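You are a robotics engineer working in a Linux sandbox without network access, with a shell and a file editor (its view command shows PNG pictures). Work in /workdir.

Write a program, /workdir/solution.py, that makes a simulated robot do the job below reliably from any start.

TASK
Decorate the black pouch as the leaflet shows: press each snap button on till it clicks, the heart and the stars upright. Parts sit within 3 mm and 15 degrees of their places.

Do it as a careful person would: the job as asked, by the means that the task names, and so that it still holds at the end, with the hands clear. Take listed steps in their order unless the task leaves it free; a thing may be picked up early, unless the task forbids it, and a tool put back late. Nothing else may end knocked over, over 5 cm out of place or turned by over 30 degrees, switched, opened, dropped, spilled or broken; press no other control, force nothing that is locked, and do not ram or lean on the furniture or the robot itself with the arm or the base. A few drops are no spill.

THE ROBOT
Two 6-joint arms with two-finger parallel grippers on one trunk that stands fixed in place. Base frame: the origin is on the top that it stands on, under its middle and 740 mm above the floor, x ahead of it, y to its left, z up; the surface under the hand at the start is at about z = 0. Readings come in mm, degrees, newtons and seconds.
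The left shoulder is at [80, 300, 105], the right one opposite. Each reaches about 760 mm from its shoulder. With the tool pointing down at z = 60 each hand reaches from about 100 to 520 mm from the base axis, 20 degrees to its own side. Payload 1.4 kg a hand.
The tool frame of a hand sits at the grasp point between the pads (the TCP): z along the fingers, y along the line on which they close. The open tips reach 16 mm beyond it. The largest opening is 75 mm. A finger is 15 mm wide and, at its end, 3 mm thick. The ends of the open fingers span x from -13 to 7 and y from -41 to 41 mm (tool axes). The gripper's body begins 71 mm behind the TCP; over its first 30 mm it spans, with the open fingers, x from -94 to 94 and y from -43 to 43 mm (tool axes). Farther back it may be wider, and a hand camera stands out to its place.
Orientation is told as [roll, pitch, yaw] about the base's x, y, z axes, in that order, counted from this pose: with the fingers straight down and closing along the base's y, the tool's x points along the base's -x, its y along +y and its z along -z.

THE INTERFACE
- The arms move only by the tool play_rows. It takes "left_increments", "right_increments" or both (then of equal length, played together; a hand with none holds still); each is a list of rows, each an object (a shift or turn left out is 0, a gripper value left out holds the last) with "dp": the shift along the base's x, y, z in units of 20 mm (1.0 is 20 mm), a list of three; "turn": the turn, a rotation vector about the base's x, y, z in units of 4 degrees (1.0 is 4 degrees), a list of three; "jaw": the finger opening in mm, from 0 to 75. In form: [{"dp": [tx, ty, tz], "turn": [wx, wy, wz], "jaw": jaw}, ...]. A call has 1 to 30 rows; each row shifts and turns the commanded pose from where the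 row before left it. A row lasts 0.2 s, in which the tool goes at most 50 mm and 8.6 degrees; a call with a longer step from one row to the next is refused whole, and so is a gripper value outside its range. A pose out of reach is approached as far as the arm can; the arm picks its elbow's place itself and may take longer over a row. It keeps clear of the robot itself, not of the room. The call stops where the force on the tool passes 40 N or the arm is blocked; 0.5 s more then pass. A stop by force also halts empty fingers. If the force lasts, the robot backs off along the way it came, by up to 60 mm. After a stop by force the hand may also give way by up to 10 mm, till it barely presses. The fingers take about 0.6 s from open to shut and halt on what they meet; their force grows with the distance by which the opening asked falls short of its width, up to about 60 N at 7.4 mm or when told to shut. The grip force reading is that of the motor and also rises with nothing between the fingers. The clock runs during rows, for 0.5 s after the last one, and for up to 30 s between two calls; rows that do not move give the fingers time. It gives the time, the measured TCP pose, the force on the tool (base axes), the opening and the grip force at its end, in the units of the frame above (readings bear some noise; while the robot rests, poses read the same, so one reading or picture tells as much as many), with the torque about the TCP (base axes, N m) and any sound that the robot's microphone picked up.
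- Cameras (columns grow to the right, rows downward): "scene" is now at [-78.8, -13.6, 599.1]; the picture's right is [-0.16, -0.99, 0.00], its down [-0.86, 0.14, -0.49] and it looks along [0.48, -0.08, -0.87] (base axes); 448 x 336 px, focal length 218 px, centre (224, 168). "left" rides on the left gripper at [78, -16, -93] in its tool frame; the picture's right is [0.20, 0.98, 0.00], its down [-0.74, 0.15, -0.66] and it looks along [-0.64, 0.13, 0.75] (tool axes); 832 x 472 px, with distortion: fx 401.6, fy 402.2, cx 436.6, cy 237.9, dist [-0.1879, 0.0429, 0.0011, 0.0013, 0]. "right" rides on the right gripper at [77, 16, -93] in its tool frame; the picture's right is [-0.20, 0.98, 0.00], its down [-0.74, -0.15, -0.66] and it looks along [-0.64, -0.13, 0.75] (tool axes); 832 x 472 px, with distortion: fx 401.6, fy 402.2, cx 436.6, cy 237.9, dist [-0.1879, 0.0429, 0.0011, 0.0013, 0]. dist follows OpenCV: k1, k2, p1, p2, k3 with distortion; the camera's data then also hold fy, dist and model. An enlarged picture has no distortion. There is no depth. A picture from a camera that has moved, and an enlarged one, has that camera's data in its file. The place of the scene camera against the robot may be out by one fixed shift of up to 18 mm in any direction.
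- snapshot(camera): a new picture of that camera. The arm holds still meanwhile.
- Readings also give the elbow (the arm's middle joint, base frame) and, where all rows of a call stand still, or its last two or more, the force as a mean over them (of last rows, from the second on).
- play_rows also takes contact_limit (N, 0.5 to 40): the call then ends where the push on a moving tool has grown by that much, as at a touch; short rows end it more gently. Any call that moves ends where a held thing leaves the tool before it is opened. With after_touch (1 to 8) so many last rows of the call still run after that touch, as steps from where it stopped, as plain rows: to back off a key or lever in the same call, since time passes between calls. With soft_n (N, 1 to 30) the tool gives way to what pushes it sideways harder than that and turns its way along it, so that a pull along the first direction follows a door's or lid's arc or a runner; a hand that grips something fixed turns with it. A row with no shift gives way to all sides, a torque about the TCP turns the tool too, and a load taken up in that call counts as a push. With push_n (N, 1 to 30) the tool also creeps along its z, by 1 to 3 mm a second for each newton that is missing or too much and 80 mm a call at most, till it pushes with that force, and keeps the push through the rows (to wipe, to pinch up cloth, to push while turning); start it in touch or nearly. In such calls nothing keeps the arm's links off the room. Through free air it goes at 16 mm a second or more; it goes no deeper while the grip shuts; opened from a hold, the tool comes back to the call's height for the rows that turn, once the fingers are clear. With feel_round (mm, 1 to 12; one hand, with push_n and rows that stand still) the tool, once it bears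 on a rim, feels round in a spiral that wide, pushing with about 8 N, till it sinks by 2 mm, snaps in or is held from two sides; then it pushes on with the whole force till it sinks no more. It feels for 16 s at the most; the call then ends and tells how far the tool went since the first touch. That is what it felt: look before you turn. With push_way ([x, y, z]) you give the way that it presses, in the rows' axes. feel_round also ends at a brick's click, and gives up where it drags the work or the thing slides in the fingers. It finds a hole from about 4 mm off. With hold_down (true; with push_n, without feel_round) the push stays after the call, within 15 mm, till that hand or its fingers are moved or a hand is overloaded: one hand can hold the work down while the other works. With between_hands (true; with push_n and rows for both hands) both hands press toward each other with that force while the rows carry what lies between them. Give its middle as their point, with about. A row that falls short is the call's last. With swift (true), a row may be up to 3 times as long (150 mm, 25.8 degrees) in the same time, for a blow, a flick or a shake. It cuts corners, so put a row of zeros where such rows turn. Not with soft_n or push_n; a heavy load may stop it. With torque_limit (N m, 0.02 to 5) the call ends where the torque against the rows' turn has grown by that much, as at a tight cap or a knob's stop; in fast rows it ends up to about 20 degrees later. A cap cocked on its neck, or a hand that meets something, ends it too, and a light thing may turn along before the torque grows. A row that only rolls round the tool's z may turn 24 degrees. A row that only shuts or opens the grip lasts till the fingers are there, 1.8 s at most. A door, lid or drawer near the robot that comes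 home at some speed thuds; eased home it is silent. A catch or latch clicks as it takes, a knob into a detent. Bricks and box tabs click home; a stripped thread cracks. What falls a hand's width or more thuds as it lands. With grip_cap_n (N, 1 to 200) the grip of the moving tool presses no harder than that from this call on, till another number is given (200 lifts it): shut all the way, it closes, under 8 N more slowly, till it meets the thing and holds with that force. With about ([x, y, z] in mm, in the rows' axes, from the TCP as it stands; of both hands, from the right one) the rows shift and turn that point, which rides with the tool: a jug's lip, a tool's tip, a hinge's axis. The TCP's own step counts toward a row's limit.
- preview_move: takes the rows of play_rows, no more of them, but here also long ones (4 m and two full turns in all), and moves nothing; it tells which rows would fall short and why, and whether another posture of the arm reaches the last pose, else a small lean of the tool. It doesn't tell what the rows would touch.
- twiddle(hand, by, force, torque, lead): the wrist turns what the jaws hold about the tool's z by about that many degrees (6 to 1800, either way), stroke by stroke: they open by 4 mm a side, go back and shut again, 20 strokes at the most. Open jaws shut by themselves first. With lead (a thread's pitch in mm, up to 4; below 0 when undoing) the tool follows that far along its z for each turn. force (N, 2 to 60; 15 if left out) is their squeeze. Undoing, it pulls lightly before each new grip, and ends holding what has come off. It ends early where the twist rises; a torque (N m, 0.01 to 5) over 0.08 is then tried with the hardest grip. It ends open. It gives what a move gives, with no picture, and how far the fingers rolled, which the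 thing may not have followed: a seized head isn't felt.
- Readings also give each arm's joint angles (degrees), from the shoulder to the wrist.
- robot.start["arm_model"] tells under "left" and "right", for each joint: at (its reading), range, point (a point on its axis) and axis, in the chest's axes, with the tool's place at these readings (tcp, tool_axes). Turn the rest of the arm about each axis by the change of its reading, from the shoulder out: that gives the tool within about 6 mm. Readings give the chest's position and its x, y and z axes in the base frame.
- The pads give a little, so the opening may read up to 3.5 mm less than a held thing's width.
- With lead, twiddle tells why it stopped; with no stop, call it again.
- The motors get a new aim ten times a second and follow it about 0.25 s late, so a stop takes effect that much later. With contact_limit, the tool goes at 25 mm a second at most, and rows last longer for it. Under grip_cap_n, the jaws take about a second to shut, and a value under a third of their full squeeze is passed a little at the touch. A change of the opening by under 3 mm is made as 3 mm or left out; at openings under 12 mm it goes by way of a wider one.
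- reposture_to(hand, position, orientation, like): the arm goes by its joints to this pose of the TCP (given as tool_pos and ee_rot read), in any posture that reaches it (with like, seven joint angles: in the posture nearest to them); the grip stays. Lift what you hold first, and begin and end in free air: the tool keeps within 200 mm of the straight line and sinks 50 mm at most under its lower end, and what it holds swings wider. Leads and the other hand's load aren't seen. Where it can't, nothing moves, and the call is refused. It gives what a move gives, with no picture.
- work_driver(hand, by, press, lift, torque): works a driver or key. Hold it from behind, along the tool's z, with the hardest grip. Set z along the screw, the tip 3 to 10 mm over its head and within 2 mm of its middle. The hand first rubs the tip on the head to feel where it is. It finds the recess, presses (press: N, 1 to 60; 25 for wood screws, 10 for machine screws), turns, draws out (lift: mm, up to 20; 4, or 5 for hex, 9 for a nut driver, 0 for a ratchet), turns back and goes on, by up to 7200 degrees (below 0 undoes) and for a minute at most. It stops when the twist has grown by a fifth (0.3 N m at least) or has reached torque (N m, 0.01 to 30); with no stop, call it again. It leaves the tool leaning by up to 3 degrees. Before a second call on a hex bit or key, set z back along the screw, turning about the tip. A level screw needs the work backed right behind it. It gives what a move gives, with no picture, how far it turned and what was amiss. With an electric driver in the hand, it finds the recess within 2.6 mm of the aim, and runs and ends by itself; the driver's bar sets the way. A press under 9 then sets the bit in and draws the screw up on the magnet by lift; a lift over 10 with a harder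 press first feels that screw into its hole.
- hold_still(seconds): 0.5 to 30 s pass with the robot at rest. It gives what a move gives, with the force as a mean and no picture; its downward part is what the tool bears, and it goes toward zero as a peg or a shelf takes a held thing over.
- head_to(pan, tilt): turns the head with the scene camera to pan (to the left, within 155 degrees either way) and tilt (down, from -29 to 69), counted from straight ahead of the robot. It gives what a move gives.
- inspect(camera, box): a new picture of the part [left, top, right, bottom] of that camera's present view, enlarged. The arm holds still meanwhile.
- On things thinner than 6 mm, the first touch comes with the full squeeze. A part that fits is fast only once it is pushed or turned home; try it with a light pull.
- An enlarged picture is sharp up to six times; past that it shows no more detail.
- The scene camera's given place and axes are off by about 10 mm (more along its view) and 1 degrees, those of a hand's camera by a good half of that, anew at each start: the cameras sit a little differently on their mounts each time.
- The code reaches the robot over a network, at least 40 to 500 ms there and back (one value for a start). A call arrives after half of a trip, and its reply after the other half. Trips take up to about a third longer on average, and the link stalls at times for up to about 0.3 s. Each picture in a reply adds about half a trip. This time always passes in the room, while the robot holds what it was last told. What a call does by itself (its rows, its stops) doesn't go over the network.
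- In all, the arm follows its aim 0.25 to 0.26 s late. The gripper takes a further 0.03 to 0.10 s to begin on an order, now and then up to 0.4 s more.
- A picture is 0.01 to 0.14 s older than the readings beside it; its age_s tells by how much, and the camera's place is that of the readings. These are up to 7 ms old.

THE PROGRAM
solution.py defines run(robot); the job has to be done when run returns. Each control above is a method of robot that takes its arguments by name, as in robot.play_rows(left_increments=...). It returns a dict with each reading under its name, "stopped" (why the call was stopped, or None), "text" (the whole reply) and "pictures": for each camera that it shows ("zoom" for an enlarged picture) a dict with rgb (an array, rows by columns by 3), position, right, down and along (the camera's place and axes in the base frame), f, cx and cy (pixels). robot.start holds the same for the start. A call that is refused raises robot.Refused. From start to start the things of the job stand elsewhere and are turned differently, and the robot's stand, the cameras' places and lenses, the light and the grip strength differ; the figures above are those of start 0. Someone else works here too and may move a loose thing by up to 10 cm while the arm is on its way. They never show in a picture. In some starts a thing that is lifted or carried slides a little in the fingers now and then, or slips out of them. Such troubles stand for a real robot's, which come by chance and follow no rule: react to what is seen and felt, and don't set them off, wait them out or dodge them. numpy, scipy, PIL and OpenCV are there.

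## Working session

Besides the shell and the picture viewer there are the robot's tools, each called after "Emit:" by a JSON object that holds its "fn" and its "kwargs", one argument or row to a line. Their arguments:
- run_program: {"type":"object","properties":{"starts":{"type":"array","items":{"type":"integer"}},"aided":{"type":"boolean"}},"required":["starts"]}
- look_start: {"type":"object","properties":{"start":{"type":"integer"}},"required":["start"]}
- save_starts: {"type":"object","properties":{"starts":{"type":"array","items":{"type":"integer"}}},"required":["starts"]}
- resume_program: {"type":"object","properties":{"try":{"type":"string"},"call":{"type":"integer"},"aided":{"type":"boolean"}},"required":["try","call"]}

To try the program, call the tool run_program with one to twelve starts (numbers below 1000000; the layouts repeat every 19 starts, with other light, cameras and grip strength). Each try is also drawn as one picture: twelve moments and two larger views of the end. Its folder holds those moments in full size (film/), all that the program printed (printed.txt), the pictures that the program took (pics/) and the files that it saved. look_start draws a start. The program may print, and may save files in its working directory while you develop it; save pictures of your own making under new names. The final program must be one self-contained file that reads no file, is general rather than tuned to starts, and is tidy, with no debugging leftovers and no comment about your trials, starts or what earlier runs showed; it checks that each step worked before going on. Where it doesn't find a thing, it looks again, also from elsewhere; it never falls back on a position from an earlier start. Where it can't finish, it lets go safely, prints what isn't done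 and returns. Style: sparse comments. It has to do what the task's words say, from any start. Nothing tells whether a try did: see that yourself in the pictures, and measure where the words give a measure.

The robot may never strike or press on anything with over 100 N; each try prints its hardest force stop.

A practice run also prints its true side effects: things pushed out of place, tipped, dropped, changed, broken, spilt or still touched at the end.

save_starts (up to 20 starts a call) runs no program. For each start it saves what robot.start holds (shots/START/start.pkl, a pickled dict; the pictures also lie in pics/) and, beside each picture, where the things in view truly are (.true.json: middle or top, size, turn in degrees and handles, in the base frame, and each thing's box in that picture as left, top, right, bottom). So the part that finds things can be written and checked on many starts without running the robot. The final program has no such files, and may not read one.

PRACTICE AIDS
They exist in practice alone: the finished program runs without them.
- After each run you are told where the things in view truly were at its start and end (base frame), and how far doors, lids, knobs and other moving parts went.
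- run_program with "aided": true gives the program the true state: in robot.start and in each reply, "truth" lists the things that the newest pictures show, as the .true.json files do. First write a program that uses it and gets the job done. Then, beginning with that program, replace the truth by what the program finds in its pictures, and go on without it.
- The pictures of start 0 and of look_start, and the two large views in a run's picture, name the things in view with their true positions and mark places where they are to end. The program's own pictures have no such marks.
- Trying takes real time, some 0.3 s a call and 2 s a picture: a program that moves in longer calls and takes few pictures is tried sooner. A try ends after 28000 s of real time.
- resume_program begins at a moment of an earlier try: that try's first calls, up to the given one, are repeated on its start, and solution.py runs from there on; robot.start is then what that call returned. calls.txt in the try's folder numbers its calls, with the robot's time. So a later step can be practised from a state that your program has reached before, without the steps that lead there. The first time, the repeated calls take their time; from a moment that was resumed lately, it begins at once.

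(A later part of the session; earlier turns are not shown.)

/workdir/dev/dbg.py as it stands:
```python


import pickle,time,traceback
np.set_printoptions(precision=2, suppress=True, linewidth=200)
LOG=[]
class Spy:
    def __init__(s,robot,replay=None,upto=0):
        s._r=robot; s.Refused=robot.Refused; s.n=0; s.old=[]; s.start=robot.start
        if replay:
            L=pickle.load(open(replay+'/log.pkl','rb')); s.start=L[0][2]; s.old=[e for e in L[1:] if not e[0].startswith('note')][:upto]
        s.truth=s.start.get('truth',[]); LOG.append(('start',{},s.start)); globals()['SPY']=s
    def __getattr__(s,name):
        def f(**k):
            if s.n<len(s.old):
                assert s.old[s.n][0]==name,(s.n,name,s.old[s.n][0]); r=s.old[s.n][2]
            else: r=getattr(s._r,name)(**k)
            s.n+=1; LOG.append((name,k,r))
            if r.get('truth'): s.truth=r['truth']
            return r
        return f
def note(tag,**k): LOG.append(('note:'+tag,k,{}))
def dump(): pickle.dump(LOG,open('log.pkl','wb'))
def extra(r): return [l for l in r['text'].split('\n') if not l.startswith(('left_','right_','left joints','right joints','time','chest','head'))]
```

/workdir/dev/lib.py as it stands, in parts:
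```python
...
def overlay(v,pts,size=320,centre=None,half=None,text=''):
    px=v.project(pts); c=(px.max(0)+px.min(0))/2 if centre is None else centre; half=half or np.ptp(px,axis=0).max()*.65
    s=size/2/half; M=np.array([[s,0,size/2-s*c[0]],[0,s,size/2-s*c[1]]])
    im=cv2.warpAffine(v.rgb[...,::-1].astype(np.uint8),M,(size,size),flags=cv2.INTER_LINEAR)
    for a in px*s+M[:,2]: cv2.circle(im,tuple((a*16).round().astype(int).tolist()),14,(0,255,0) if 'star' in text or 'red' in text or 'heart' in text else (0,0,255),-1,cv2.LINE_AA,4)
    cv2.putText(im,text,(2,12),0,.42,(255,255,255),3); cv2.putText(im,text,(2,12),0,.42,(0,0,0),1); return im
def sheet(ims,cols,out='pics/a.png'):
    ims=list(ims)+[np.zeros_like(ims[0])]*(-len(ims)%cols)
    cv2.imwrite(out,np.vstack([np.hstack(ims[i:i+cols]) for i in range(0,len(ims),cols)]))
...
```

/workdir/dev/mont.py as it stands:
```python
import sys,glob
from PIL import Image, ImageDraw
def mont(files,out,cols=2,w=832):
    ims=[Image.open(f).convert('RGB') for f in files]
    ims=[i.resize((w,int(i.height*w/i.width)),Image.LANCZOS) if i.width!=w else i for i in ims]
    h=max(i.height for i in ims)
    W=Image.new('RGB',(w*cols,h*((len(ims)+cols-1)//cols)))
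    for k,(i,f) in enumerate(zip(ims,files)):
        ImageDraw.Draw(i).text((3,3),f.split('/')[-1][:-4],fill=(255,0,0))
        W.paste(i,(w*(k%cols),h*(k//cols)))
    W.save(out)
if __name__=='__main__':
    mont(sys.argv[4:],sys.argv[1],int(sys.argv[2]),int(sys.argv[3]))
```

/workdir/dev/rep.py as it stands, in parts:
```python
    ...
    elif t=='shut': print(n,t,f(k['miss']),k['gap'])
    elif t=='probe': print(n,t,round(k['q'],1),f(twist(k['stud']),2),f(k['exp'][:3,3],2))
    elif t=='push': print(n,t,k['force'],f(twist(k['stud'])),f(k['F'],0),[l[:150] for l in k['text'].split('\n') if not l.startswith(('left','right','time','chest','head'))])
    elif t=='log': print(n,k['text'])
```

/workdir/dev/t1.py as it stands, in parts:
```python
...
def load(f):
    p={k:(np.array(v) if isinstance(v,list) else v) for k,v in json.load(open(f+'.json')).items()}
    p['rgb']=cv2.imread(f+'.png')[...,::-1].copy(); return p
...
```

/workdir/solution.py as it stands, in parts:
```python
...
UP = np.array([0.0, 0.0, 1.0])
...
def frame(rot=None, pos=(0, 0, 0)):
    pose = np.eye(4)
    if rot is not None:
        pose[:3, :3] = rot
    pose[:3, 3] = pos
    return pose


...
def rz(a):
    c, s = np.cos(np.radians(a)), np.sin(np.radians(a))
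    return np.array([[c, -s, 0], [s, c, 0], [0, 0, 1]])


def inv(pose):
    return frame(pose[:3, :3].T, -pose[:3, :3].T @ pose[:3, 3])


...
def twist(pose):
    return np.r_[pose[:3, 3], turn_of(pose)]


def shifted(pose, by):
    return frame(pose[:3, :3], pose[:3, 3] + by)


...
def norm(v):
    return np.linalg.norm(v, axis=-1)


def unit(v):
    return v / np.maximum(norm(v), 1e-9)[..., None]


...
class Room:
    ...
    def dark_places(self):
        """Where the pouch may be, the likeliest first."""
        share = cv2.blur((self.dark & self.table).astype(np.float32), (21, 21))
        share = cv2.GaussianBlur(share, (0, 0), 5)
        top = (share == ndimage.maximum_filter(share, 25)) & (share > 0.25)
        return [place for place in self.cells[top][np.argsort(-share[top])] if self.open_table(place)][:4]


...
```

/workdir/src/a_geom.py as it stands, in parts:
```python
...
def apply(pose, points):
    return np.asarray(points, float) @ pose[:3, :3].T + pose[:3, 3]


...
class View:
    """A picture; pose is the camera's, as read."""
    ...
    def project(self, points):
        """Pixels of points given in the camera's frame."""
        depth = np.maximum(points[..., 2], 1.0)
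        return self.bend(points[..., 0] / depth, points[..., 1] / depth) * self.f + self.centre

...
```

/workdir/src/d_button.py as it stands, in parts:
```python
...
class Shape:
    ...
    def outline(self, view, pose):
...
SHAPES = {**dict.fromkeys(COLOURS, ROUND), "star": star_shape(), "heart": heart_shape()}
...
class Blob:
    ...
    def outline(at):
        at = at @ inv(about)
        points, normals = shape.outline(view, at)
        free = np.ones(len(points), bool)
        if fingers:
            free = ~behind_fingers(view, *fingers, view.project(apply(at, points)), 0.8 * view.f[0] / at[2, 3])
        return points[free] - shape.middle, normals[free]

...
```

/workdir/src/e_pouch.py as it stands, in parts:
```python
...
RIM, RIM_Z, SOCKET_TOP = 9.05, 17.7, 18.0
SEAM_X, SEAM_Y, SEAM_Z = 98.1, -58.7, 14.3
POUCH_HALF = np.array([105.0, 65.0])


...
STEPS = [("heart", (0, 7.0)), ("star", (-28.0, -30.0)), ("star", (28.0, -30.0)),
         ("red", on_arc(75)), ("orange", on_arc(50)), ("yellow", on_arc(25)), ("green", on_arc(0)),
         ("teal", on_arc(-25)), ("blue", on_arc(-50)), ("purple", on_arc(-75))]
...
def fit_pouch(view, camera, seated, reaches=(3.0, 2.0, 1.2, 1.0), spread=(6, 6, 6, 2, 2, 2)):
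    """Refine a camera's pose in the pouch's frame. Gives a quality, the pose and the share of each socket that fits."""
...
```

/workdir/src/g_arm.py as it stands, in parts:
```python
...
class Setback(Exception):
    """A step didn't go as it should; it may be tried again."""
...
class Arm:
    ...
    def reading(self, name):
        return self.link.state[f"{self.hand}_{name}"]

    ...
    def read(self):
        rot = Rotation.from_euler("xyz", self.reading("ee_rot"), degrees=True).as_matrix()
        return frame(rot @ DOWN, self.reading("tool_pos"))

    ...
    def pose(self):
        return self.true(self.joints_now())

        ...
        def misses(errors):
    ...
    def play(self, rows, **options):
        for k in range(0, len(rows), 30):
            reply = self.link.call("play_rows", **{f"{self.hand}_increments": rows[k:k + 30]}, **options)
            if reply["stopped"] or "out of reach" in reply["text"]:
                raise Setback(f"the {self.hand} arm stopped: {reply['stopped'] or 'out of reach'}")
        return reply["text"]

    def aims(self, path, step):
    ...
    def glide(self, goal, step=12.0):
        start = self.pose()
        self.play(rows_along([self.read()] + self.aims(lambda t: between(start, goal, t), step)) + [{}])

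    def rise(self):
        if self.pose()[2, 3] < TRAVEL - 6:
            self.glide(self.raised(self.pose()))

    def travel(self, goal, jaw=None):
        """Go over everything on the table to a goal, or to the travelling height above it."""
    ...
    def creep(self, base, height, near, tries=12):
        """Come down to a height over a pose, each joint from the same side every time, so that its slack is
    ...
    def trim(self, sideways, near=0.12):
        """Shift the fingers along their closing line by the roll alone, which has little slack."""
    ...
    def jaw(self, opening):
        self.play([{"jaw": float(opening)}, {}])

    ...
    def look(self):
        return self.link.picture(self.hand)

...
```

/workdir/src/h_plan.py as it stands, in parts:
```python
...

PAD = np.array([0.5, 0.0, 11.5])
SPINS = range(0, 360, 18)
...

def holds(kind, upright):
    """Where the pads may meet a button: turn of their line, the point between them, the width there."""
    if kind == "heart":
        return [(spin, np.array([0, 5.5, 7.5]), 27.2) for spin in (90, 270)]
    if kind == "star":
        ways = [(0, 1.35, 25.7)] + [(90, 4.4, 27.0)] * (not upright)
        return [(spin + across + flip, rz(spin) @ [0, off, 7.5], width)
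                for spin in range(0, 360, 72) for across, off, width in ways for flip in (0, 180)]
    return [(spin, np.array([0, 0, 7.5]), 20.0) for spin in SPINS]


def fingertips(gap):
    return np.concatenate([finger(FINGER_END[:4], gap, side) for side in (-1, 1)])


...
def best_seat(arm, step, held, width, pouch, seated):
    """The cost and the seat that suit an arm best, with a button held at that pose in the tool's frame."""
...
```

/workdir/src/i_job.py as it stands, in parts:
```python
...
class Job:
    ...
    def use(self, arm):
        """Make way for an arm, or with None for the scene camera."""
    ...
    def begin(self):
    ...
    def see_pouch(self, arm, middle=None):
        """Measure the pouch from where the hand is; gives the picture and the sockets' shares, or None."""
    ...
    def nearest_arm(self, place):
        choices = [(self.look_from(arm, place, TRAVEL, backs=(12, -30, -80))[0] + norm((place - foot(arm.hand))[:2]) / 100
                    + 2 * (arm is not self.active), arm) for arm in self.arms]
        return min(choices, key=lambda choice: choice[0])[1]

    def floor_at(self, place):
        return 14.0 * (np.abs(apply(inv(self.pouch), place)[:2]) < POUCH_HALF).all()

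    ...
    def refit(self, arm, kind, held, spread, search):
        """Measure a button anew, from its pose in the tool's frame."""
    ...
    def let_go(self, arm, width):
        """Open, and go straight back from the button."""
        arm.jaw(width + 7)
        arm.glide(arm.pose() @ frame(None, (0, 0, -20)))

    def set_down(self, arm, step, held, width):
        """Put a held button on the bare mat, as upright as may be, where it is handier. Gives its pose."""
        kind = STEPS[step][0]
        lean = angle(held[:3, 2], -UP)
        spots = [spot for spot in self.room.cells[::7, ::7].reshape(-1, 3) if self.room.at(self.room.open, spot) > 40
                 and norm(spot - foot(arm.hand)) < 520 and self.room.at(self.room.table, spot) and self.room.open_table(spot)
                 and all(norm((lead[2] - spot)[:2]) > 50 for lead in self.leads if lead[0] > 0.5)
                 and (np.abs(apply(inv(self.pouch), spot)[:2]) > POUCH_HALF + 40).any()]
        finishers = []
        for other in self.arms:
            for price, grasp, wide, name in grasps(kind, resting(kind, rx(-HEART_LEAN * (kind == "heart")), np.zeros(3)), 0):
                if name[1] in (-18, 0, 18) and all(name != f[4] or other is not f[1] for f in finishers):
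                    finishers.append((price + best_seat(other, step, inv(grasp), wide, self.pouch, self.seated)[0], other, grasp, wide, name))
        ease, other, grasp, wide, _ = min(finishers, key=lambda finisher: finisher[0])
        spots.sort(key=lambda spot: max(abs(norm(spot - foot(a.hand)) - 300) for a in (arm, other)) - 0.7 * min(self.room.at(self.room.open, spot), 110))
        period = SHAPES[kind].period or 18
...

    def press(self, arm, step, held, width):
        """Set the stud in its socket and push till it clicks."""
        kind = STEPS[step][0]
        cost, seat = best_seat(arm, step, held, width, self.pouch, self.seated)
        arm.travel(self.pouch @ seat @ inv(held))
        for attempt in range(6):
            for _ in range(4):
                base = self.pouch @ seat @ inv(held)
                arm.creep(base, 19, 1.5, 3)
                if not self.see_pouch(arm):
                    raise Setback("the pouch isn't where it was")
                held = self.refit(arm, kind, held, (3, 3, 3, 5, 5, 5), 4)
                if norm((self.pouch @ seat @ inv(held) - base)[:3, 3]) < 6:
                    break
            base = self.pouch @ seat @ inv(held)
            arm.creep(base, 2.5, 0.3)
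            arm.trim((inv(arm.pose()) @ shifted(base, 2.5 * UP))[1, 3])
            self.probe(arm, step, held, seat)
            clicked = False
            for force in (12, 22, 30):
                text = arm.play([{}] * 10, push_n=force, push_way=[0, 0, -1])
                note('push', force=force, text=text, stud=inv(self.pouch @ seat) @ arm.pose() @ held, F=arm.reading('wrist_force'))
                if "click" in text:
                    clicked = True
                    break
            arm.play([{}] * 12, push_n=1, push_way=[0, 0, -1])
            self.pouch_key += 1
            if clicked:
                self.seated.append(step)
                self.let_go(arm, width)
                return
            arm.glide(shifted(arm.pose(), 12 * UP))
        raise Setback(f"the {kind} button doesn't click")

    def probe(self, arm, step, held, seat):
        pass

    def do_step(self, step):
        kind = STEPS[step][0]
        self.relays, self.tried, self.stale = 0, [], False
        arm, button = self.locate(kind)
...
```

```bash
cd /workdir && python3 dev/rep.py runs/018_start0 0 160
```

```text
17 fingers right 1.0
19 pouch r 7.9 [299.7 -133.9 0.6 2.6 0.6 -91.6]
21 pouch r 7.0 [307.8 -162.6 0.1 0.5 -0.2 -92.3]
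23 pouch r 8.7 [307.3 -165.7 0.4 -0.2 0.3 -93.1]
26 measure r heart 0.95 ('[428.5 -253.6 3.1]', 18)
26 grasp r 4.5 tilt 9 q [20 17 112 47 -8 114]
30 fit 0.96 d [-0.4 -2.5 0.3] [-0.3 -2.2 -0.9] at [5.6 -2.9 29.8] gap 40.0
37 fit 0.87 d [-0.7 0.2 1.5] [0.1 -0.8 0.1] at [5.9 -0.2 12.8] gap 40.0
43 shut [0.1 -0.2 0.8] 26.2
45 fit 0.85 d [1 0.9 -1.7] [-3.1 0.4 -0.4] at [6.5 0.2 12.4] gap 26.2
49 pouch r 7.5 [305.1 -157.7 -0.3 0 0.4 -92.5]
50 fit 0.84 d [-1 -0.5 1.9] [0 -2.5 -3.3] at [5.8 -0.3 14.3] gap 25.9
52 pouch r 7.7 [304.3 -149.1 -0.1 0.1 0.3 -91.8]
53 fit 0.87 d [0.5 0 -0.5] [0.5 0.7 0] at [6.1 -0.2 13.8] gap 25.9
60 probe 7.8 [0.02 0.05 2.56 0.34 0.1 -0.17] [0.03 -0.01 2.68]
61 push 12 [-0.5 0.4 -4.3 0.4 0.3 -0.2] [1 1 12] ['heard: snap']
62 push 22 [-0.8 0.5 -5.4 1.1 0.7 -0.2] [-1 0 21] []
63 push 30 [-1.1 -0.5 -9.1 1.2 1.1 -0.1] [-3 -1 29] []
68 pouch r 0.6 [335.2 -121 13 3.8 1.9 -37.9]
72 measure r star 0.94 ('[432.4 -22.1 -3.9]', 0)
72 grasp r 2.5 tilt 0 q [42 48 61 71 0 83]
75 fit 0.95 d [-0.3 2.2 -1.7] [0.7 -0.8 -0.2] at [0.3 4.1 31.5] gap 39.0
80 fit 0.98 d [1 0.6 -0.4] [-0.2 1 -0.1] at [1.4 1.7 12.7] gap 39.0
82 shut [0.7 0.3 -0.8] 15.0
88 measure r star 0.9 ('[436.4 -411 -5.3]', 6)
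88 grasp r 8.0 tilt 9 q [-21 41 73 69 1 -38]
95 fit 0.89 d [0.8 0.1 -1.4] [-0.1 2 -0.1] at [1.2 1.9 34.8] gap 39.0
98 fit 0.91 d [0.6 -0.9 0] [0.9 1.4 0.8] at [0.9 0.3 16.5] gap 39.0
100 shut [0 -0.7 -0.4] 22.7
102 fit 0.93 d [1.6 -0.5 -0.2] [-1.1 1 7.6] at [1.8 1.2 16.4] gap 22.7
106 pouch r 7.0 [303 -155.3 0 -0.4 0 -91.1]
107 fit 1.0 d [0.2 -0.2 0] [1.6 1.1 1.2] at [1.8 1.2 16.4] gap 22.7
109 pouch r 7.2 [302.8 -155 -0.2 -0.3 0.1 -90.9]
110 fit 1.0 d [7.1 -1.6 1.6] [-2.9 7.4 6.1] at [7.8 -0.8 18] gap 15.0
112 probe 6.2 [0.23 1.01 1.28 0.24 -0.06 -0.04] [-0.04 -0.32 1.19]
113 push 12 [0.3 -2.1 -7.4 -0.8 -0.1 -0.2] [1 0 10] []
114 push 22 [0 -3.5 -11.1 -1.3 -0.1 -0.3] [1 1 21] []
115 push 30 [0.1 -1.1 -14.4 -1.1 -0.1 -0.3] [1 0 29] []
119 pouch r 7.2 [304.5 -154.5 -0.5 0.1 0 -91]
120 fit 1.0 d [2.5 -0.1 -5.9] [0.7 20.9 0.7] at [7.7 -0.8 12.7] gap 15.0
131 probe 5.6 [-0.29 0.41 2.87 0.27 0.43 0.1] [0.13 -0.56 2.63]
132 push 12 [0.5 -0.4 -3.6 -0.2 0.2 0] [-3 -1 13] []
133 push 22 [0 -2 -7.7 -1.1 0.3 -0.1] [-6 -3 22] []
134 push 30 [0.5 -2.8 -8.7 -1.3 0.3 -0.1] [-9 -5 30] []
139 pouch r 6.9 [306.1 -152.3 -0.1 0.5 0.2 -90.8]
140 fit 1.0 d [1.3 0.1 -2.8] [1.1 8.6 1.4] at [8 -0.7 10.4] gap 15.0
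143 probe 5.6 [0.96 0.87 1.1 0.4 -0.63 -0.89] [0.83 0.7 0.79]
144 push 12 [0.6 -3.5 -5.9 -0.8 -0.6 -1.3] [-4 -2 15] ['heard: snap']
145 push 22 [0.6 -3.4 -9.4 -1.4 -0.7 -1.3] [-10 -6 25] []
146 STOP stopped in row 7 (right hand): the force on the tool passed its limit at 40 N (the readings are from after the stop); the commanded pose is now the measured one
153 measure r red 0.92 ('[222.5 49.7 5.8]', 3)
153 grasp r 0.2 tilt 0 q [64 35 81 61 0 -10]
156 fit 1.0 d [-1.6 -1.6 0.6] [0.6 -1.1 0] at [-0.4 -1.8 32.4] gap 33.0
160 fit 0.97 d [0.2 1 -0.3] [0.1 0 0] at [0.9 1.1 12] gap 33.0
```

```bash
cd /workdir && cat >> dev/lib.py <<'EOF'
def calls(run):
    "yield (n, name, args, reply, last picture)"
    L=pickle.load(open(run+'/log.pkl','rb')); n=0; pic=None
    for name,k,r in L[1:]:
        if not name.startswith('note'):
            n+=1
            if r.get('pictures'): pic=list(r['pictures'].values())[0]
        yield n,name,k,r,pic
EOF
cat > dev/show.py <<'EOF'
exec(open('dev/lib.py').read())
ns=[int(a) for a in sys.argv[2].split(',')]; size=int(sys.argv[3]) if len(sys.argv)>3 else 260; ims=[]
for n,name,k,r,pic in calls(sys.argv[1]):
    if n in ns and name in('note:fit','note:measure'):
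        v=View(pic); pose=k['pose']
        if pose is None: ims.append(cv2.resize(v.rgb[:,179:653,::-1].astype(np.uint8),(size,size))); continue
        pts,_=SHAPES[k['kind']].outline(v,pose); c=v.project(apply(pose,(0,0,8)))
        ims.append(overlay(v,apply(pose,pts),size,c,24*v.f[0]/pose[2,3],text='%d %s %.2f'%(n,k['kind'],k['q'])))
sheet(ims,min(len(ims),1400//size))
EOF
python3 dev/show.py runs/018_start0 37,45,50,53,80,98,102,107,110,120,140; ls runs/018_start0/pics | sed -n '1,200p' | grep png | tr '\n' ' '; python3 dev/mont.py pics/b.png 2 700 runs/018_start0/pics/068_right.png runs/018_start0/pics/322_right.png
```

```text
000_left.png 000_right.png 000_scene.png 005_scene.png 007_scene.png 013_zoom.png 015_zoom.png 018_zoom.png 022_zoom.png 025_right.png 027_right.png 030_right.png 032_right.png 033_zoom.png 038_zoom.png 046_zoom.png 056_zoom.png 061_right.png 062_zoom.png 064_right.png 065_zoom.png 074_right.png 085_right.png 089_right.png 090_zoom.png 094_zoom.png 099_zoom.png 108_right.png 109_zoom.png 117_zoom.png 120_zoom.png 124_zoom.png 129_right.png 130_zoom.png 133_right.png 134_zoom.png 136_right.png 144_right.png 145_zoom.png 158_right.png 167_right.png 168_zoom.png 172_right.png 180_right.png 182_right.png 183_zoom.png 186_zoom.png 191_zoom.png 196_zoom.png 202_right.png 203_zoom.png 214_right.png 222_right.png 223_zoom.png 229_right.png 237_right.png 238_zoom.png 241_right.png 249_right.png 250_zoom.png 260_right.png 269_right.png 270_zoom.png 278_right.png 286_right.png 287_zoom.png 292_right.png 302_right.png 303_zoom.png 308_zoom.png 311_zoom.png 316_zoom.png 321_right.png 322_zoom.png 325_right.png 334_right.png 335_zoom.png 342_right.png 349_right.png 350_zoom.png 358_right.png 366_right.png Traceback (most recent call last):
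  File "/workdir/dev/mont.py", line 13, in <module>
    mont(sys.argv[4:],sys.argv[1],int(sys.argv[2]),int(sys.argv[3]))
    ~~~~^^^^^^^^^^^^^^^^^^^^^^^^^^^^^^^^^^^^^^^^^^^^^^^^^^^^^^^^^^^^
  File "/workdir/dev/mont.py", line 4, in mont
    ims=[Image.open(f).convert('RGB') for f in files]
         ~~~~~~~~~~^^^
    fp = builtins.open(filename, "rb")
FileNotFoundError: [Errno 2] No such file or directory: 'runs/018_start0/pics/068_right.png'
```

View /workdir/pics/a.png

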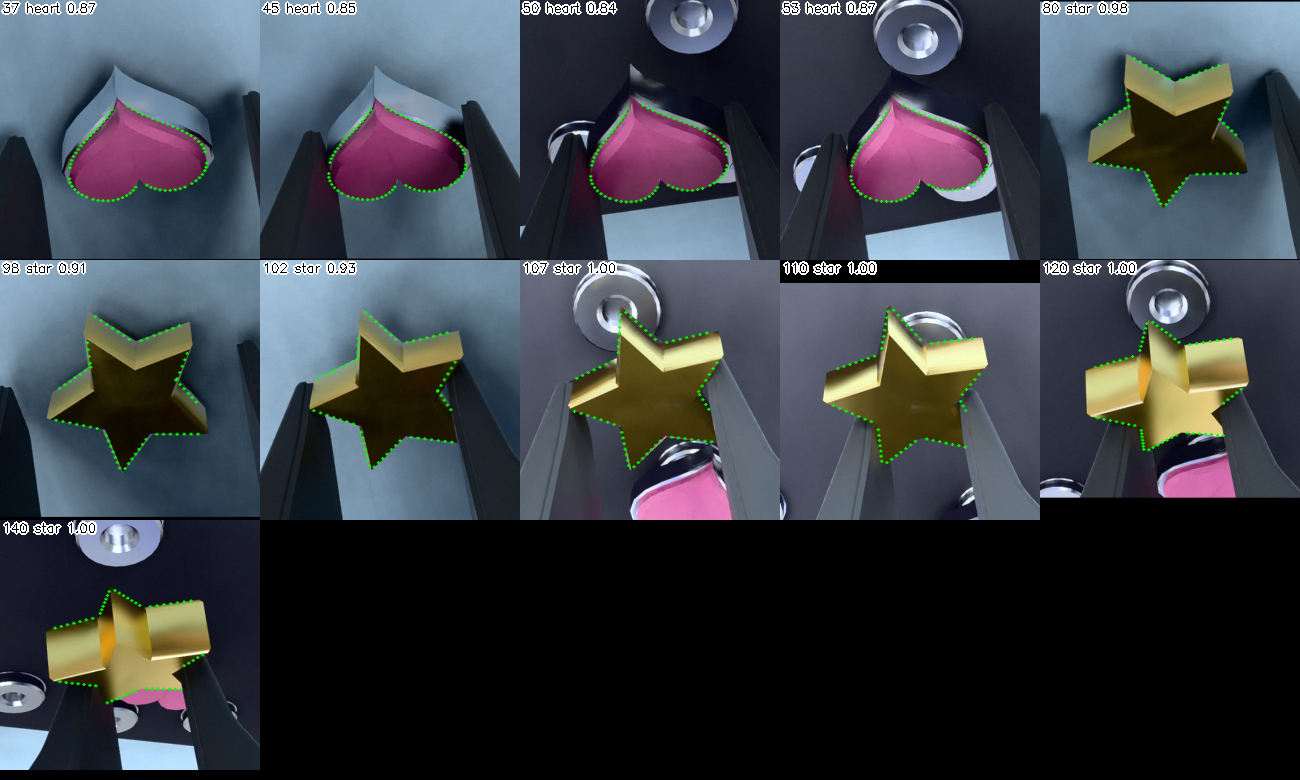

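View /workdir/pics/b.png

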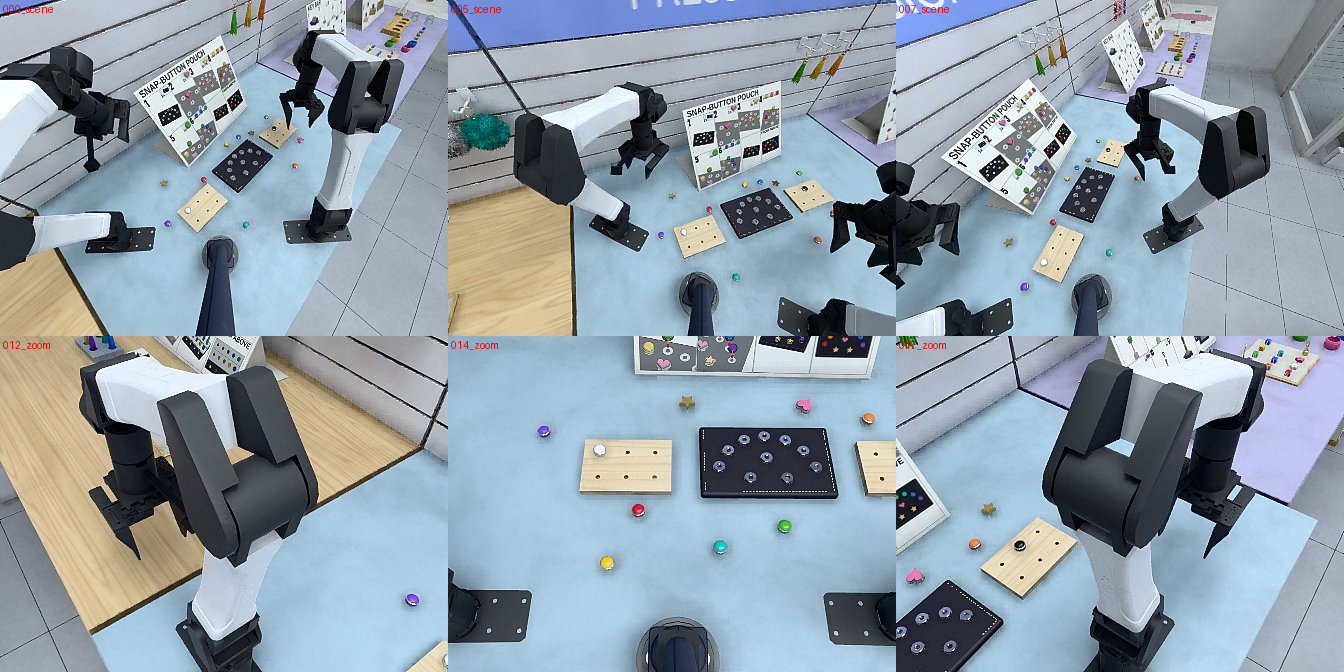

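```bash
cd /workdir && python3 dev/rep.py runs/018_start0 160 215; python3 dev/rep.py runs/018_start0 258 300; ls -l --time-style=full-iso runs/018_start0/pics/*.png | awk '{print substr($7,4,5), substr($9,22,7)}' | tr '\n' ' '; python3 dev/mont.py pics/b.png 2 700 runs/018_start0/pics/085_right.png runs/018_start0/pics/366_right.png
```

```text
160 fit 0.97 d [0.2 1 -0.3] [0.1 0 0] at [0.9 1.1 12] gap 33.0
163 shut [0.4 1.1 0.2] 18.2
165 fit 0.97 d [-0.3 -0.6 0.4] [0.3 -0.6 0] at [-0.1 -0.3 11.8] gap 18.2
170 pouch r 6.4 [303.3 -151 1 0.1 0.3 -91.2]
171 fit 0.97 d [-0.4 -0.6 1.3] [1.6 1.8 0] at [-0.7 -0.7 13.1] gap 18.2
181 probe 5.8 [0.44 -0.18 1.96 -0.28 0.16 -0.46] [-0.27 0.24 2.3]
182 push 12 [-0.8 0.1 -3.3 0.2 0.1 -0.5] [1 1 12] ['stops so far: 1, the hardest at 40 N']
183 push 22 [-1.5 0.5 -4.8 1.1 0.4 -0.5] [2 -1 20] ['stops so far: 1, the hardest at 40 N']
184 push 30 [-2.1 -0.2 -6.5 1.7 1.3 -0.7] [0 -3 28] ['stops so far: 1, the hardest at 40 N']
188 pouch r 6.7 [304.1 -150.5 0.8 0.1 0.2 -90.6]
189 fit 0.97 d [-0.1 -0.1 0] [0.3 0.1 0] at [-0.8 -0.7 13.2] gap 18.2
195 probe 5.5 [0.42 0.09 2.38 -0.05 -0.11 -0.03] [-0.01 0.24 2.57]
196 push 12 [-1 -0.1 -3.3 0.4 0.3 -0.3] [2 1 12] ['stops so far: 1, the hardest at 40 N']
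197 push 22 [-1.5 0.1 -5.1 1.4 0.8 -0.6] [1 0 21] ['stops so far: 1, the hardest at 40 N']
198 push 30 [-2 -1.1 -6.8 1.6 0.9 -0.6] [1 -2 28] ['stops so far: 1, the hardest at 40 N']
202 pouch r 6.4 [304.3 -150 0.6 0.1 0.2 -90.6]
203 fit 0.97 d [0 0 -0.1] [0.1 0.1 0] at [-0.8 -0.7 13.1] gap 18.2
206 probe 5.6 [-0.01 0.11 2.37 -0.11 -0.02 0.07] [-0.16 -0.03 2.38]
207 push 12 [-0.7 -0.1 -3.3 0.2 0.2 -0.1] [1 0 10] ['stops so far: 1, the hardest at 40 N']
208 push 22 [-2 0 -4.5 1 1 -0.3] [2 0 21] ['stops so far: 1, the hardest at 40 N']
209 push 30 [-2.6 -0.7 -6.3 1.5 1.5 -0.4] [0 -3 28] ['stops so far: 1, the hardest at 40 N']
213 pouch r 6.5 [304.2 -149.6 0.5 0.1 0.2 -90.6]
214 fit 0.97 d [0.1 0 -0.1] [-0.1 0.2 0] at [-0.8 -0.7 13] gap 18.2
263 measure r orange 0.9 ('[393.9 -336.3 -1.9]', 3)
263 grasp r 1.6 tilt 0 q [-9 25 99 55 -2 -27]
267 fit 1.0 d [0 1.3 0.9] [1.2 -0.7 0] at [0.6 1.1 33.1] gap 32.6
270 fit 0.95 d [0.1 0.5 0] [-0.1 0.5 0] at [0.3 0.7 13.9] gap 32.6
273 shut [-0.3 0.7 0.2] 18.2
275 fit 0.96 d [-1 -0.2 1.2] [0.4 -0.6 0] at [-0.6 -0.7 14.9] gap 18.2
280 pouch r 6.3 [304.9 -148.1 1.1 0 0.3 -90.1]
281 fit 0.96 d [0.1 -0.1 0.1] [0.4 0.7 0] at [-0.6 -0.7 15.1] gap 18.2
284 probe 5.7 [0.93 0.11 3.76 0.08 -0.27 0.11] [0.24 -0.05 2.97]
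285 push 12 [0 0.5 -5 0.6 -0.7 -0.1] [0 0 11] ['stops so far: 1, the hardest at 40 N']
286 push 22 [0.4 1.7 -6.5 1.5 -1.6 -0.2] [-1 -2 21] ['stops so far: 1, the hardest at 40 N']
287 push 30 [-0.7 2.2 -9.2 1.6 -1.8 -0.1] [0 -3 28] ['stops so far: 1, the hardest at 40 N']
292 pouch r 6.3 [304.3 -147.8 0.2 -0.1 0.3 -90]
293 fit 0.95 d [0.5 -0.1 -0.9] [1.2 2.3 0] at [-0.5 -0.7 14.1] gap 18.2
299 probe 5.7 [-0.45 0.21 1.33 0.3 -0.01 0.52] [-0.5 0.2 1.36]
300 push 12 [0.6 1.4 -3.7 0.7 -0.6 0.4] [3 2 11] ['stops so far: 1, the hardest at 40 N']
00:00 000_lef 00:00 000_rig 00:00 000_sce 00:00 005_sce 00:00 007_sce 00:00 013_zoo 00:00 015_zoo 00:00 018_zoo 00:00 022_zoo 00:00 025_rig 00:00 027_rig 00:00 030_rig 00:00 032_rig 00:00 033_zoo 00:00 038_zoo 00:00 046_zoo 00:00 056_zoo 00:00 061_rig 00:00 062_zoo 00:00 064_rig 00:00 065_zoo 00:00 074_rig 00:00 085_rig 00:00 089_rig 00:00 090_zoo 00:00 094_zoo 00:00 099_zoo 00:00 108_rig 00:00 109_zoo 00:00 117_zoo 00:00 120_zoo 00:00 124_zoo 00:00 129_rig 00:00 130_zoo 00:00 133_rig 00:00 134_zoo 00:00 136_rig 00:00 144_rig 00:00 145_zoo 00:00 158_rig 00:00 167_rig 00:00 168_zoo 00:00 172_rig 00:00 180_rig 00:00 182_rig 00:00 183_zoo 00:00 186_zoo 00:00 191_zoo 00:00 196_zoo 00:00 202_rig 00:00 203_zoo 00:00 214_rig 00:00 222_rig 00:00 223_zoo 00:00 229_rig 00:00 237_rig 00:00 238_zoo 00:00 241_rig 00:00 249_rig 00:00 250_zoo 00:00 260_rig 00:00 269_rig 00:00 270_zoo 00:00 278_rig 00:00 286_rig 00:00 287_zoo 00:00 292_rig 00:00 302_rig 00:00 303_zoo 00:00 308_zoo 00:00 311_zoo 00:00 316_zoo 00:00 321_rig 00:00 322_zoo 00:00 325_rig 00:00 334_rig 00:00 335_zoo 00:00 342_rig 00:00 349_rig 00:00 350_zoo 00:00 358_rig 00:00 366_rig 
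```

View /workdir/pics/b.png

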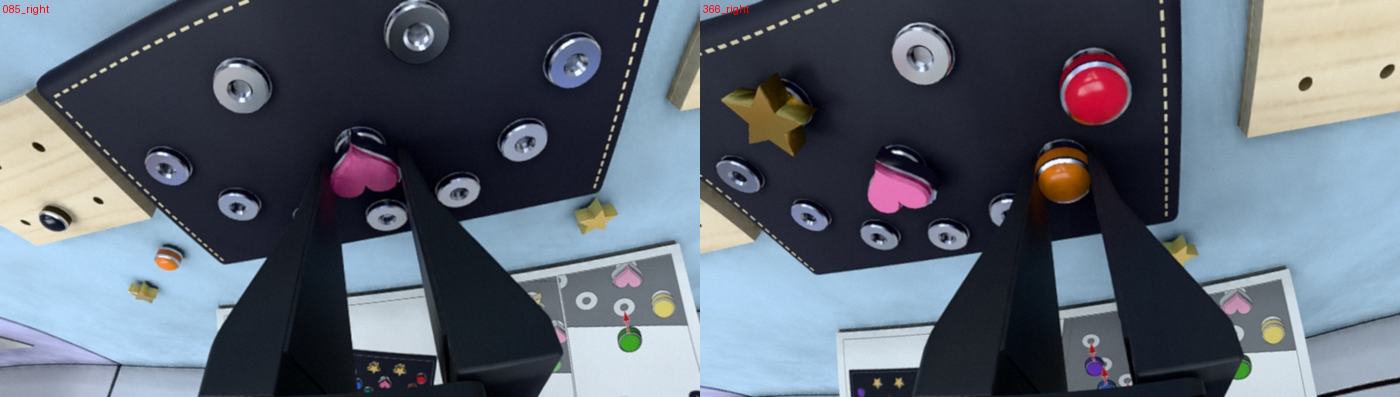

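```bash
cd /workdir && python3 - <<'EOF'
exec(open('dev/lib.py').read())
last=None
for n,name,k,r,pic in calls('runs/018_start0'):
    if 'heard' in r.get('text',''): print(n,{a:b for a,b in k.items() if 'incr' not in a},[l for l in r['text'].split('\n') if 'heard' in l], [a for a in r if 'heard' in a or 'sound' in a])
    if name=='note:probe': last=n
    if r.get('truth') and last and n in (last,last+5,last+7,last+8) and n>175:
        T=r['truth']; P=[t for t in T if 'pouch' in t['name']]
        if P: print('  ',n,[(t['centre'],t['tilt']) for t in T if 'round' in t['name'] and t['centre'][2]>15],P[0]['centre'],P[0]['yaw'])
EOF
python3 dev/rep.py runs/018_start0 215 324 probe,push | cut -c1-75
```

```text
61 {'push_n': 12, 'push_way': [0, 0, -1]} ['heard: snap'] ['heard']
144 {'push_n': 12, 'push_way': [0, 0, -1]} ['heard: snap'] ['heard']
   186 [([286.0, -66.0, 26.0], 3)] [305.0, -140.0, 7.0] -90.0
   188 [([288.0, -64.0, 46.0], 2)] [305.0, -140.0, 7.0] -90.0
   189 [([288.0, -65.0, 46.0], 2)] [305.0, -140.0, 7.0] -90.0
   200 [([286.0, -65.0, 26.0], 4)] [305.0, -139.0, 7.0] -90.0
   202 [([288.0, -65.0, 47.0], 2)] [305.0, -139.0, 7.0] -90.0
   203 [([288.0, -65.0, 46.0], 2)] [305.0, -139.0, 7.0] -90.0
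   211 [([286.0, -65.0, 27.0], 4)] [305.0, -139.0, 7.0] -90.0
   213 [([288.0, -64.0, 45.0], 2)] [305.0, -139.0, 7.0] -90.0
   214 [([288.0, -64.0, 45.0], 2)] [305.0, -139.0, 7.0] -90.0
   228 [([286.0, -65.0, 27.0], 4)] [305.0, -139.0, 7.0] -90.0
   230 [([287.0, -63.0, 48.0], 3)] [305.0, -139.0, 7.0] -90.0
   231 [([287.0, -63.0, 48.0], 3)] [305.0, -139.0, 7.0] -90.0
   245 [([286.0, -64.0, 26.0], 4)] [304.0, -138.0, 7.0] -90.0
   247 [([288.0, -64.0, 47.0], 3)] [304.0, -138.0, 7.0] -90.0
   248 [([288.0, -64.0, 47.0], 3)] [304.0, -138.0, 7.0] -90.0
254 {'push_n': 12, 'push_way': [0, 0, -1]} ['heard: snap'] ['heard']
   258 [([288.0, -62.0, 24.0], 1)] [304.0, -138.0, 8.0] -89.0
   260 [([288.0, -63.0, 23.0], 0)] [304.0, -138.0, 7.0] -89.0
   261 [([288.0, -63.0, 23.0], 0)] [304.0, -138.0, 7.0] -89.0
   289 [([288.0, -62.0, 23.0], 0), ([315.0, -78.0, 26.0], 5)] [304.0, -138.0, 7.0] -89.0
   291 [([288.0, -62.0, 23.0], 0), ([316.0, -77.0, 50.0], 4)] [304.0, -138.0, 7.0] -89.0
   292 [([288.0, -62.0, 23.0], 0), ([316.0, -77.0, 50.0], 4)] [304.0, -138.0, 7.0] -89.0
   304 [([288.0, -62.0, 23.0], 0), ([315.0, -77.0, 26.0], 4)] [304.0, -137.0, 7.0] -89.0
   306 [([288.0, -62.0, 23.0], 0), ([316.0, -77.0, 47.0], 3)] [304.0, -137.0, 7.0] -89.0
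   307 [([288.0, -62.0, 23.0], 0), ([316.0, -77.0, 47.0], 3)] [304.0, -137.0, 7.0] -89.0
315 {'push_n': 12, 'push_way': [0, 0, -1]} ['heard: snap'] ['heard']
   319 [([288.0, -62.0, 23.0], 0), ([318.0, -77.0, 23.0], 1)] [303.0, -137.0, 7.0] -89.0
   321 [([286.0, -61.0, 47.0], 2), ([315.0, -76.0, 47.0], 1)] [300.0, -136.0, 30.0] -90.0
   322 [([286.0, -61.0, 47.0], 2), ([315.0, -76.0, 47.0], 1)] [300.0, -136.0, 30.0] -90.0
223 probe 5.4 [-0.03 -0.98 1.51 -0.27 0.12 -0.39] [-0.75 -1.38 1.9]
224 push 12 [-0.5 0.2 -3.3 0.2 0.5 -0.6] [2 1 11] ['stops so far: 1, the ha
225 push 22 [-1.7 0.6 -4.3 1.2 1.1 -0.7] [1 0 20] ['stops so far: 1, the ha
226 push 30 [-2.5 -0.6 -7 1.6 1.6 -0.9] [0 -2 29] ['stops so far: 1, the ha
240 probe 5.3 [0.03 -0.74 1.04 -0.38 0.04 -1.25] [-0.66 -0.88 1.35]
241 push 12 [-0.8 -0.3 -3.6 0.7 -0.1 -1.1] [1 0 11] ['stops so far: 1, the 
242 push 22 [-2 0.2 -4.8 1.1 0.7 -1.3] [1 -1 21] ['stops so far: 1, the har
243 push 30 [-2.4 -1.6 -8.7 1.4 1.4 -1.3] [0 -3 30] ['stops so far: 1, the 
253 probe 5.2 [-0.43 0.49 -0.74 -0.17 0.16 -0.37] [-0.68 0.41 -0.66]
254 push 12 [-0.2 2 -6.6 0.4 -0.1 -0.2] [1 2 10] ['heard: snap', 'stops so 
255 push 22 [-0.1 2.2 -8.3 1.5 -0.2 -0.1] [1 0 20] ['stops so far: 1, the h
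256 push 30 [-1.2 1.4 -10.1 1.8 0.3 0.1] [-1 -2 28] ['stops so far: 1, the 
284 probe 5.7 [0.93 0.11 3.76 0.08 -0.27 0.11] [0.24 -0.05 2.97]
285 push 12 [0 0.5 -5 0.6 -0.7 -0.1] [0 0 11] ['stops so far: 1, the hardes
286 push 22 [0.4 1.7 -6.5 1.5 -1.6 -0.2] [-1 -2 21] ['stops so far: 1, the 
287 push 30 [-0.7 2.2 -9.2 1.6 -1.8 -0.1] [0 -3 28] ['stops so far: 1, the 
299 probe 5.7 [-0.45 0.21 1.33 0.3 -0.01 0.52] [-0.5 0.2 1.36]
300 push 12 [0.6 1.4 -3.7 0.7 -0.6 0.4] [3 2 11] ['stops so far: 1, the har
301 push 22 [0.4 2.1 -4.9 1.4 -1.6 0.2] [1 -1 20] ['stops so far: 1, the ha
302 push 30 [0.6 2.3 -7.1 1.5 -2.1 0.2] [-1 -3 28] ['stops so far: 1, the h
314 probe 5.7 [0.14 -1.25 0.4 -0.09 0.14 0.24] [0.13 -0.89 0.95]
315 push 12 [1.3 -0.3 -6.4 0.3 -0.4 0.8] [1 1 12] ['heard: snap', 'stops so
316 push 22 [1.1 0.1 -7.8 0.8 -1.1 0.9] [1 0 20] ['stops so far: 1, the har
317 push 30 [0.4 1 -10.1 1.2 -1.6 1.1] [-1 -2 30] ['stops so far: 1, the ha
```

```bash
cd /workdir
python3 - <<'EOF'
s=open('src/h_plan.py').read()
a=s.index('def holds'); b=s.index('def fingertips')
s=s[:a]+'''def holds(kind):
    """Where the pads may meet a button: turn of their line, the point between them, the width there."""
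    if kind == "heart":
        return [(spin, np.array([0, 5.5, 7.5]), 27.2) for spin in (90, 270)]
    if kind == "star":
        return [(spin + way, rz(spin) @ [0, 4.4, 7.5], 27.0) for spin in range(0, 360, 72) for way in (90, 270)]
    return [(spin, np.array([0, 0, 7.5]), 20.0) for spin in SPINS]


'''+s[b:]
s=s.replace("holds(kind, upright)","holds(kind)").replace("PAD = np.array([0.5, 0.0, 11.5])","PAD = np.array([1.0, 0.0, 11.5])")
open('src/h_plan.py','w').write(s)
s=open('src/g_arm.py').read()
s=s.replace('''        return reply["text"]
''','')
open('src/g_arm.py','w').write(s)
s=open('src/i_job.py').read()
a=s.index('    def press'); b=s.index('    def probe')
s=s[:a]+'''    def press(self, arm, step, held, width):
        """Set the stud in its socket and push till it snaps."""
        kind = STEPS[step][0]
        cost, seat = best_seat(arm, step, held, width, self.pouch, self.seated)
        arm.travel(self.pouch @ seat @ inv(held))
        deeper = 0.0
        for attempt in range(6):
            for _ in range(4):
                base = self.pouch @ seat @ inv(held)
                arm.creep(base, 19, 1.5, 3)
                if not self.see_pouch(arm):
                    raise Setback("the pouch isn't where it was")
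                held = self.refit(arm, kind, held, (3, 3, 3, 5, 5, 5), 4)
                if norm((self.pouch @ seat @ inv(held) - base)[:3, 3]) < 8:
                    break
            sight = unit((held - arm.eye)[:3, 3])
            stud = shifted(held, deeper * sight)
            base = self.pouch @ seat @ inv(stud)
            arm.creep(base, 2.5, 0.3)
            arm.trim((inv(arm.pose()) @ shifted(base, 2.5 * UP))[1, 3])
            note('aimed', stud=inv(self.pouch @ seat) @ arm.pose() @ stud, deeper=deeper)
            for force in (14, 24):
                arm.play([{}] * 8, push_n=force, push_way=[0, 0, -1])
                snapped = "snap" in str(self.link.state.get("heard"))
                note('push', force=force, text=self.link.state['text'], stud=inv(self.pouch @ seat) @ arm.pose() @ stud, F=arm.reading('wrist_force'))
                if snapped:
                    break
            arm.play([{}] * 10, push_n=1, push_way=[0, 0, -1])
            self.pouch_key += 1
            self.probe(arm, step, held, seat, snapped)
            if snapped:
                self.seated.append(step)
                self.let_go(arm, width)
                return
            quality, camera, _ = fit_pouch(arm.look(), inv(self.pouch) @ arm.camera(), self.seated, (3, 3, 2, 1.2, 1))
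            if quality > 2.2:
                tool = camera @ inv(arm.eye)
                deeper = np.clip((SOCKET_TOP - (tool @ held)[2, 3]) / (tool[:3, :3] @ sight)[2], -5, 5)
            arm.glide(shifted(arm.pose(), 12 * UP))
        raise Setback(f"the {kind} button doesn't snap in")

'''+s[b:]
s=s.replace("def probe(self, arm, step, held, seat):","def probe(self, arm, step, held, seat, snapped):")
s=s.replace("(np.abs(apply(inv(self.pouch), place)[:2]) < POUCH_HALF).all()","(beyond_pouch(self.pouch, place) < 0)")
s=s.replace("(np.abs(apply(inv(self.pouch), spot)[:2]) > POUCH_HALF + 40).any()","beyond_pouch(self.pouch, spot) > 40")
open('src/i_job.py','w').write(s)
s=open('src/e_pouch.py').read()
s=s.replace("POUCH_HALF = np.array([105.0, 65.0])\n",'''

def beyond_pouch(pouch, place):
    return (np.abs(apply(inv(pouch), place)[:2] - (0, 5)) - (105, 65)).max()
''')
open('src/e_pouch.py','w').write(s)
s=open('dev/dbg.py').read()
s=s.replace("            else: r=getattr(s._r,name)(**k)\n","            else:\n                t=time.time(); r=getattr(s._r,name)(**k); r['wall']=(t,time.time()-t,time.process_time())\n")
open('dev/dbg.py','w').write(s)
s=open('dev/rep.py').read()
s=s.replace("""[l[:150] for l in k['text'].split('\\n') if not l.startswith(('left','right','time','chest','head'))])""","""[l[:150] for l in k['text'].split('\\n') if not l.startswith(('left','right','time','chest','head ','stops so'))])""")
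s=s.replace("""    elif t=='probe': print(n,t,round(k['q'],1),f(twist(k['stud']),2),f(k['exp'][:3,3],2))""","""    elif t=='probe': print(n,t,k['kind'],k['snapped'],round(k['q'],1),f(twist(k['stud']),2),f(twist(k['now']),2))
    elif t=='aimed': print(n,t,f(twist(k['stud']),2),round(k['deeper'],1))""")
open('dev/rep.py','w').write(s)
EOF
cat > dev/e10.py <<'EOF'
def run(robot):
    robot=Spy(robot); job=Job(robot)
    def probe(arm,step,held,seat,snapped):
        if not snapped: return
        kind=STEPS[step][0]
        v=arm.look(); q,pose,_=fit_pouch(v,inv(job.pouch)@arm.camera(),job.seated,(3,3,2,1.2,1))
        try: now=job.refit(arm,kind,held,(3,3,3,5,5,5),4)
        except Setback: now=held
        note('probe',q=q,kind=kind,snapped=snapped,stud=inv(seat)@pose@inv(arm.eye)@held,now=inv(seat)@pose@inv(arm.eye)@now,cam=pose,step=step,eye=arm.eye,seated=list(job.seated))
    job.probe=probe
    try:
        job.begin(); job.use(job.nearest_arm(job.room.dark_places()[0]))
        for step in range(10):
            try: job.do_step(step); print(step,'ok',robot.n,end='; ')
            except Setback as e:
                print(step,e,robot.n); a=job.active; a.jaw(50); a.rise()
    finally: dump()
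EOF
cat > dev/tim.py <<'EOF'
exec(open('dev/lib.py').read())
import collections
for run in sys.argv[1:]:
    T=collections.defaultdict(list); W=[]; t=0
    for n,name,k,r,pic in calls(run):
        if 'wall' in r:
            key=name+('_push' if 'push_n' in k else ''); T[key].append((r['wall'][1],r.get('time',t)-t)); W.append(r['wall']); t=r.get('time',t)
    print(run,time.strftime('%H:%M:%S',time.gmtime(W[0][0])),'total %.0f s, cpu %.0f'%(W[-1][0]-W[0][0],W[-1][2]-W[0][2]),{k:(len(v),*np.sum(v,0).round().tolist()) for k,v in T.items()})
EOF
cat src/[a-w]_*.py dev/dbg.py dev/e10.py > solution.py
```

```text
(no output)
```

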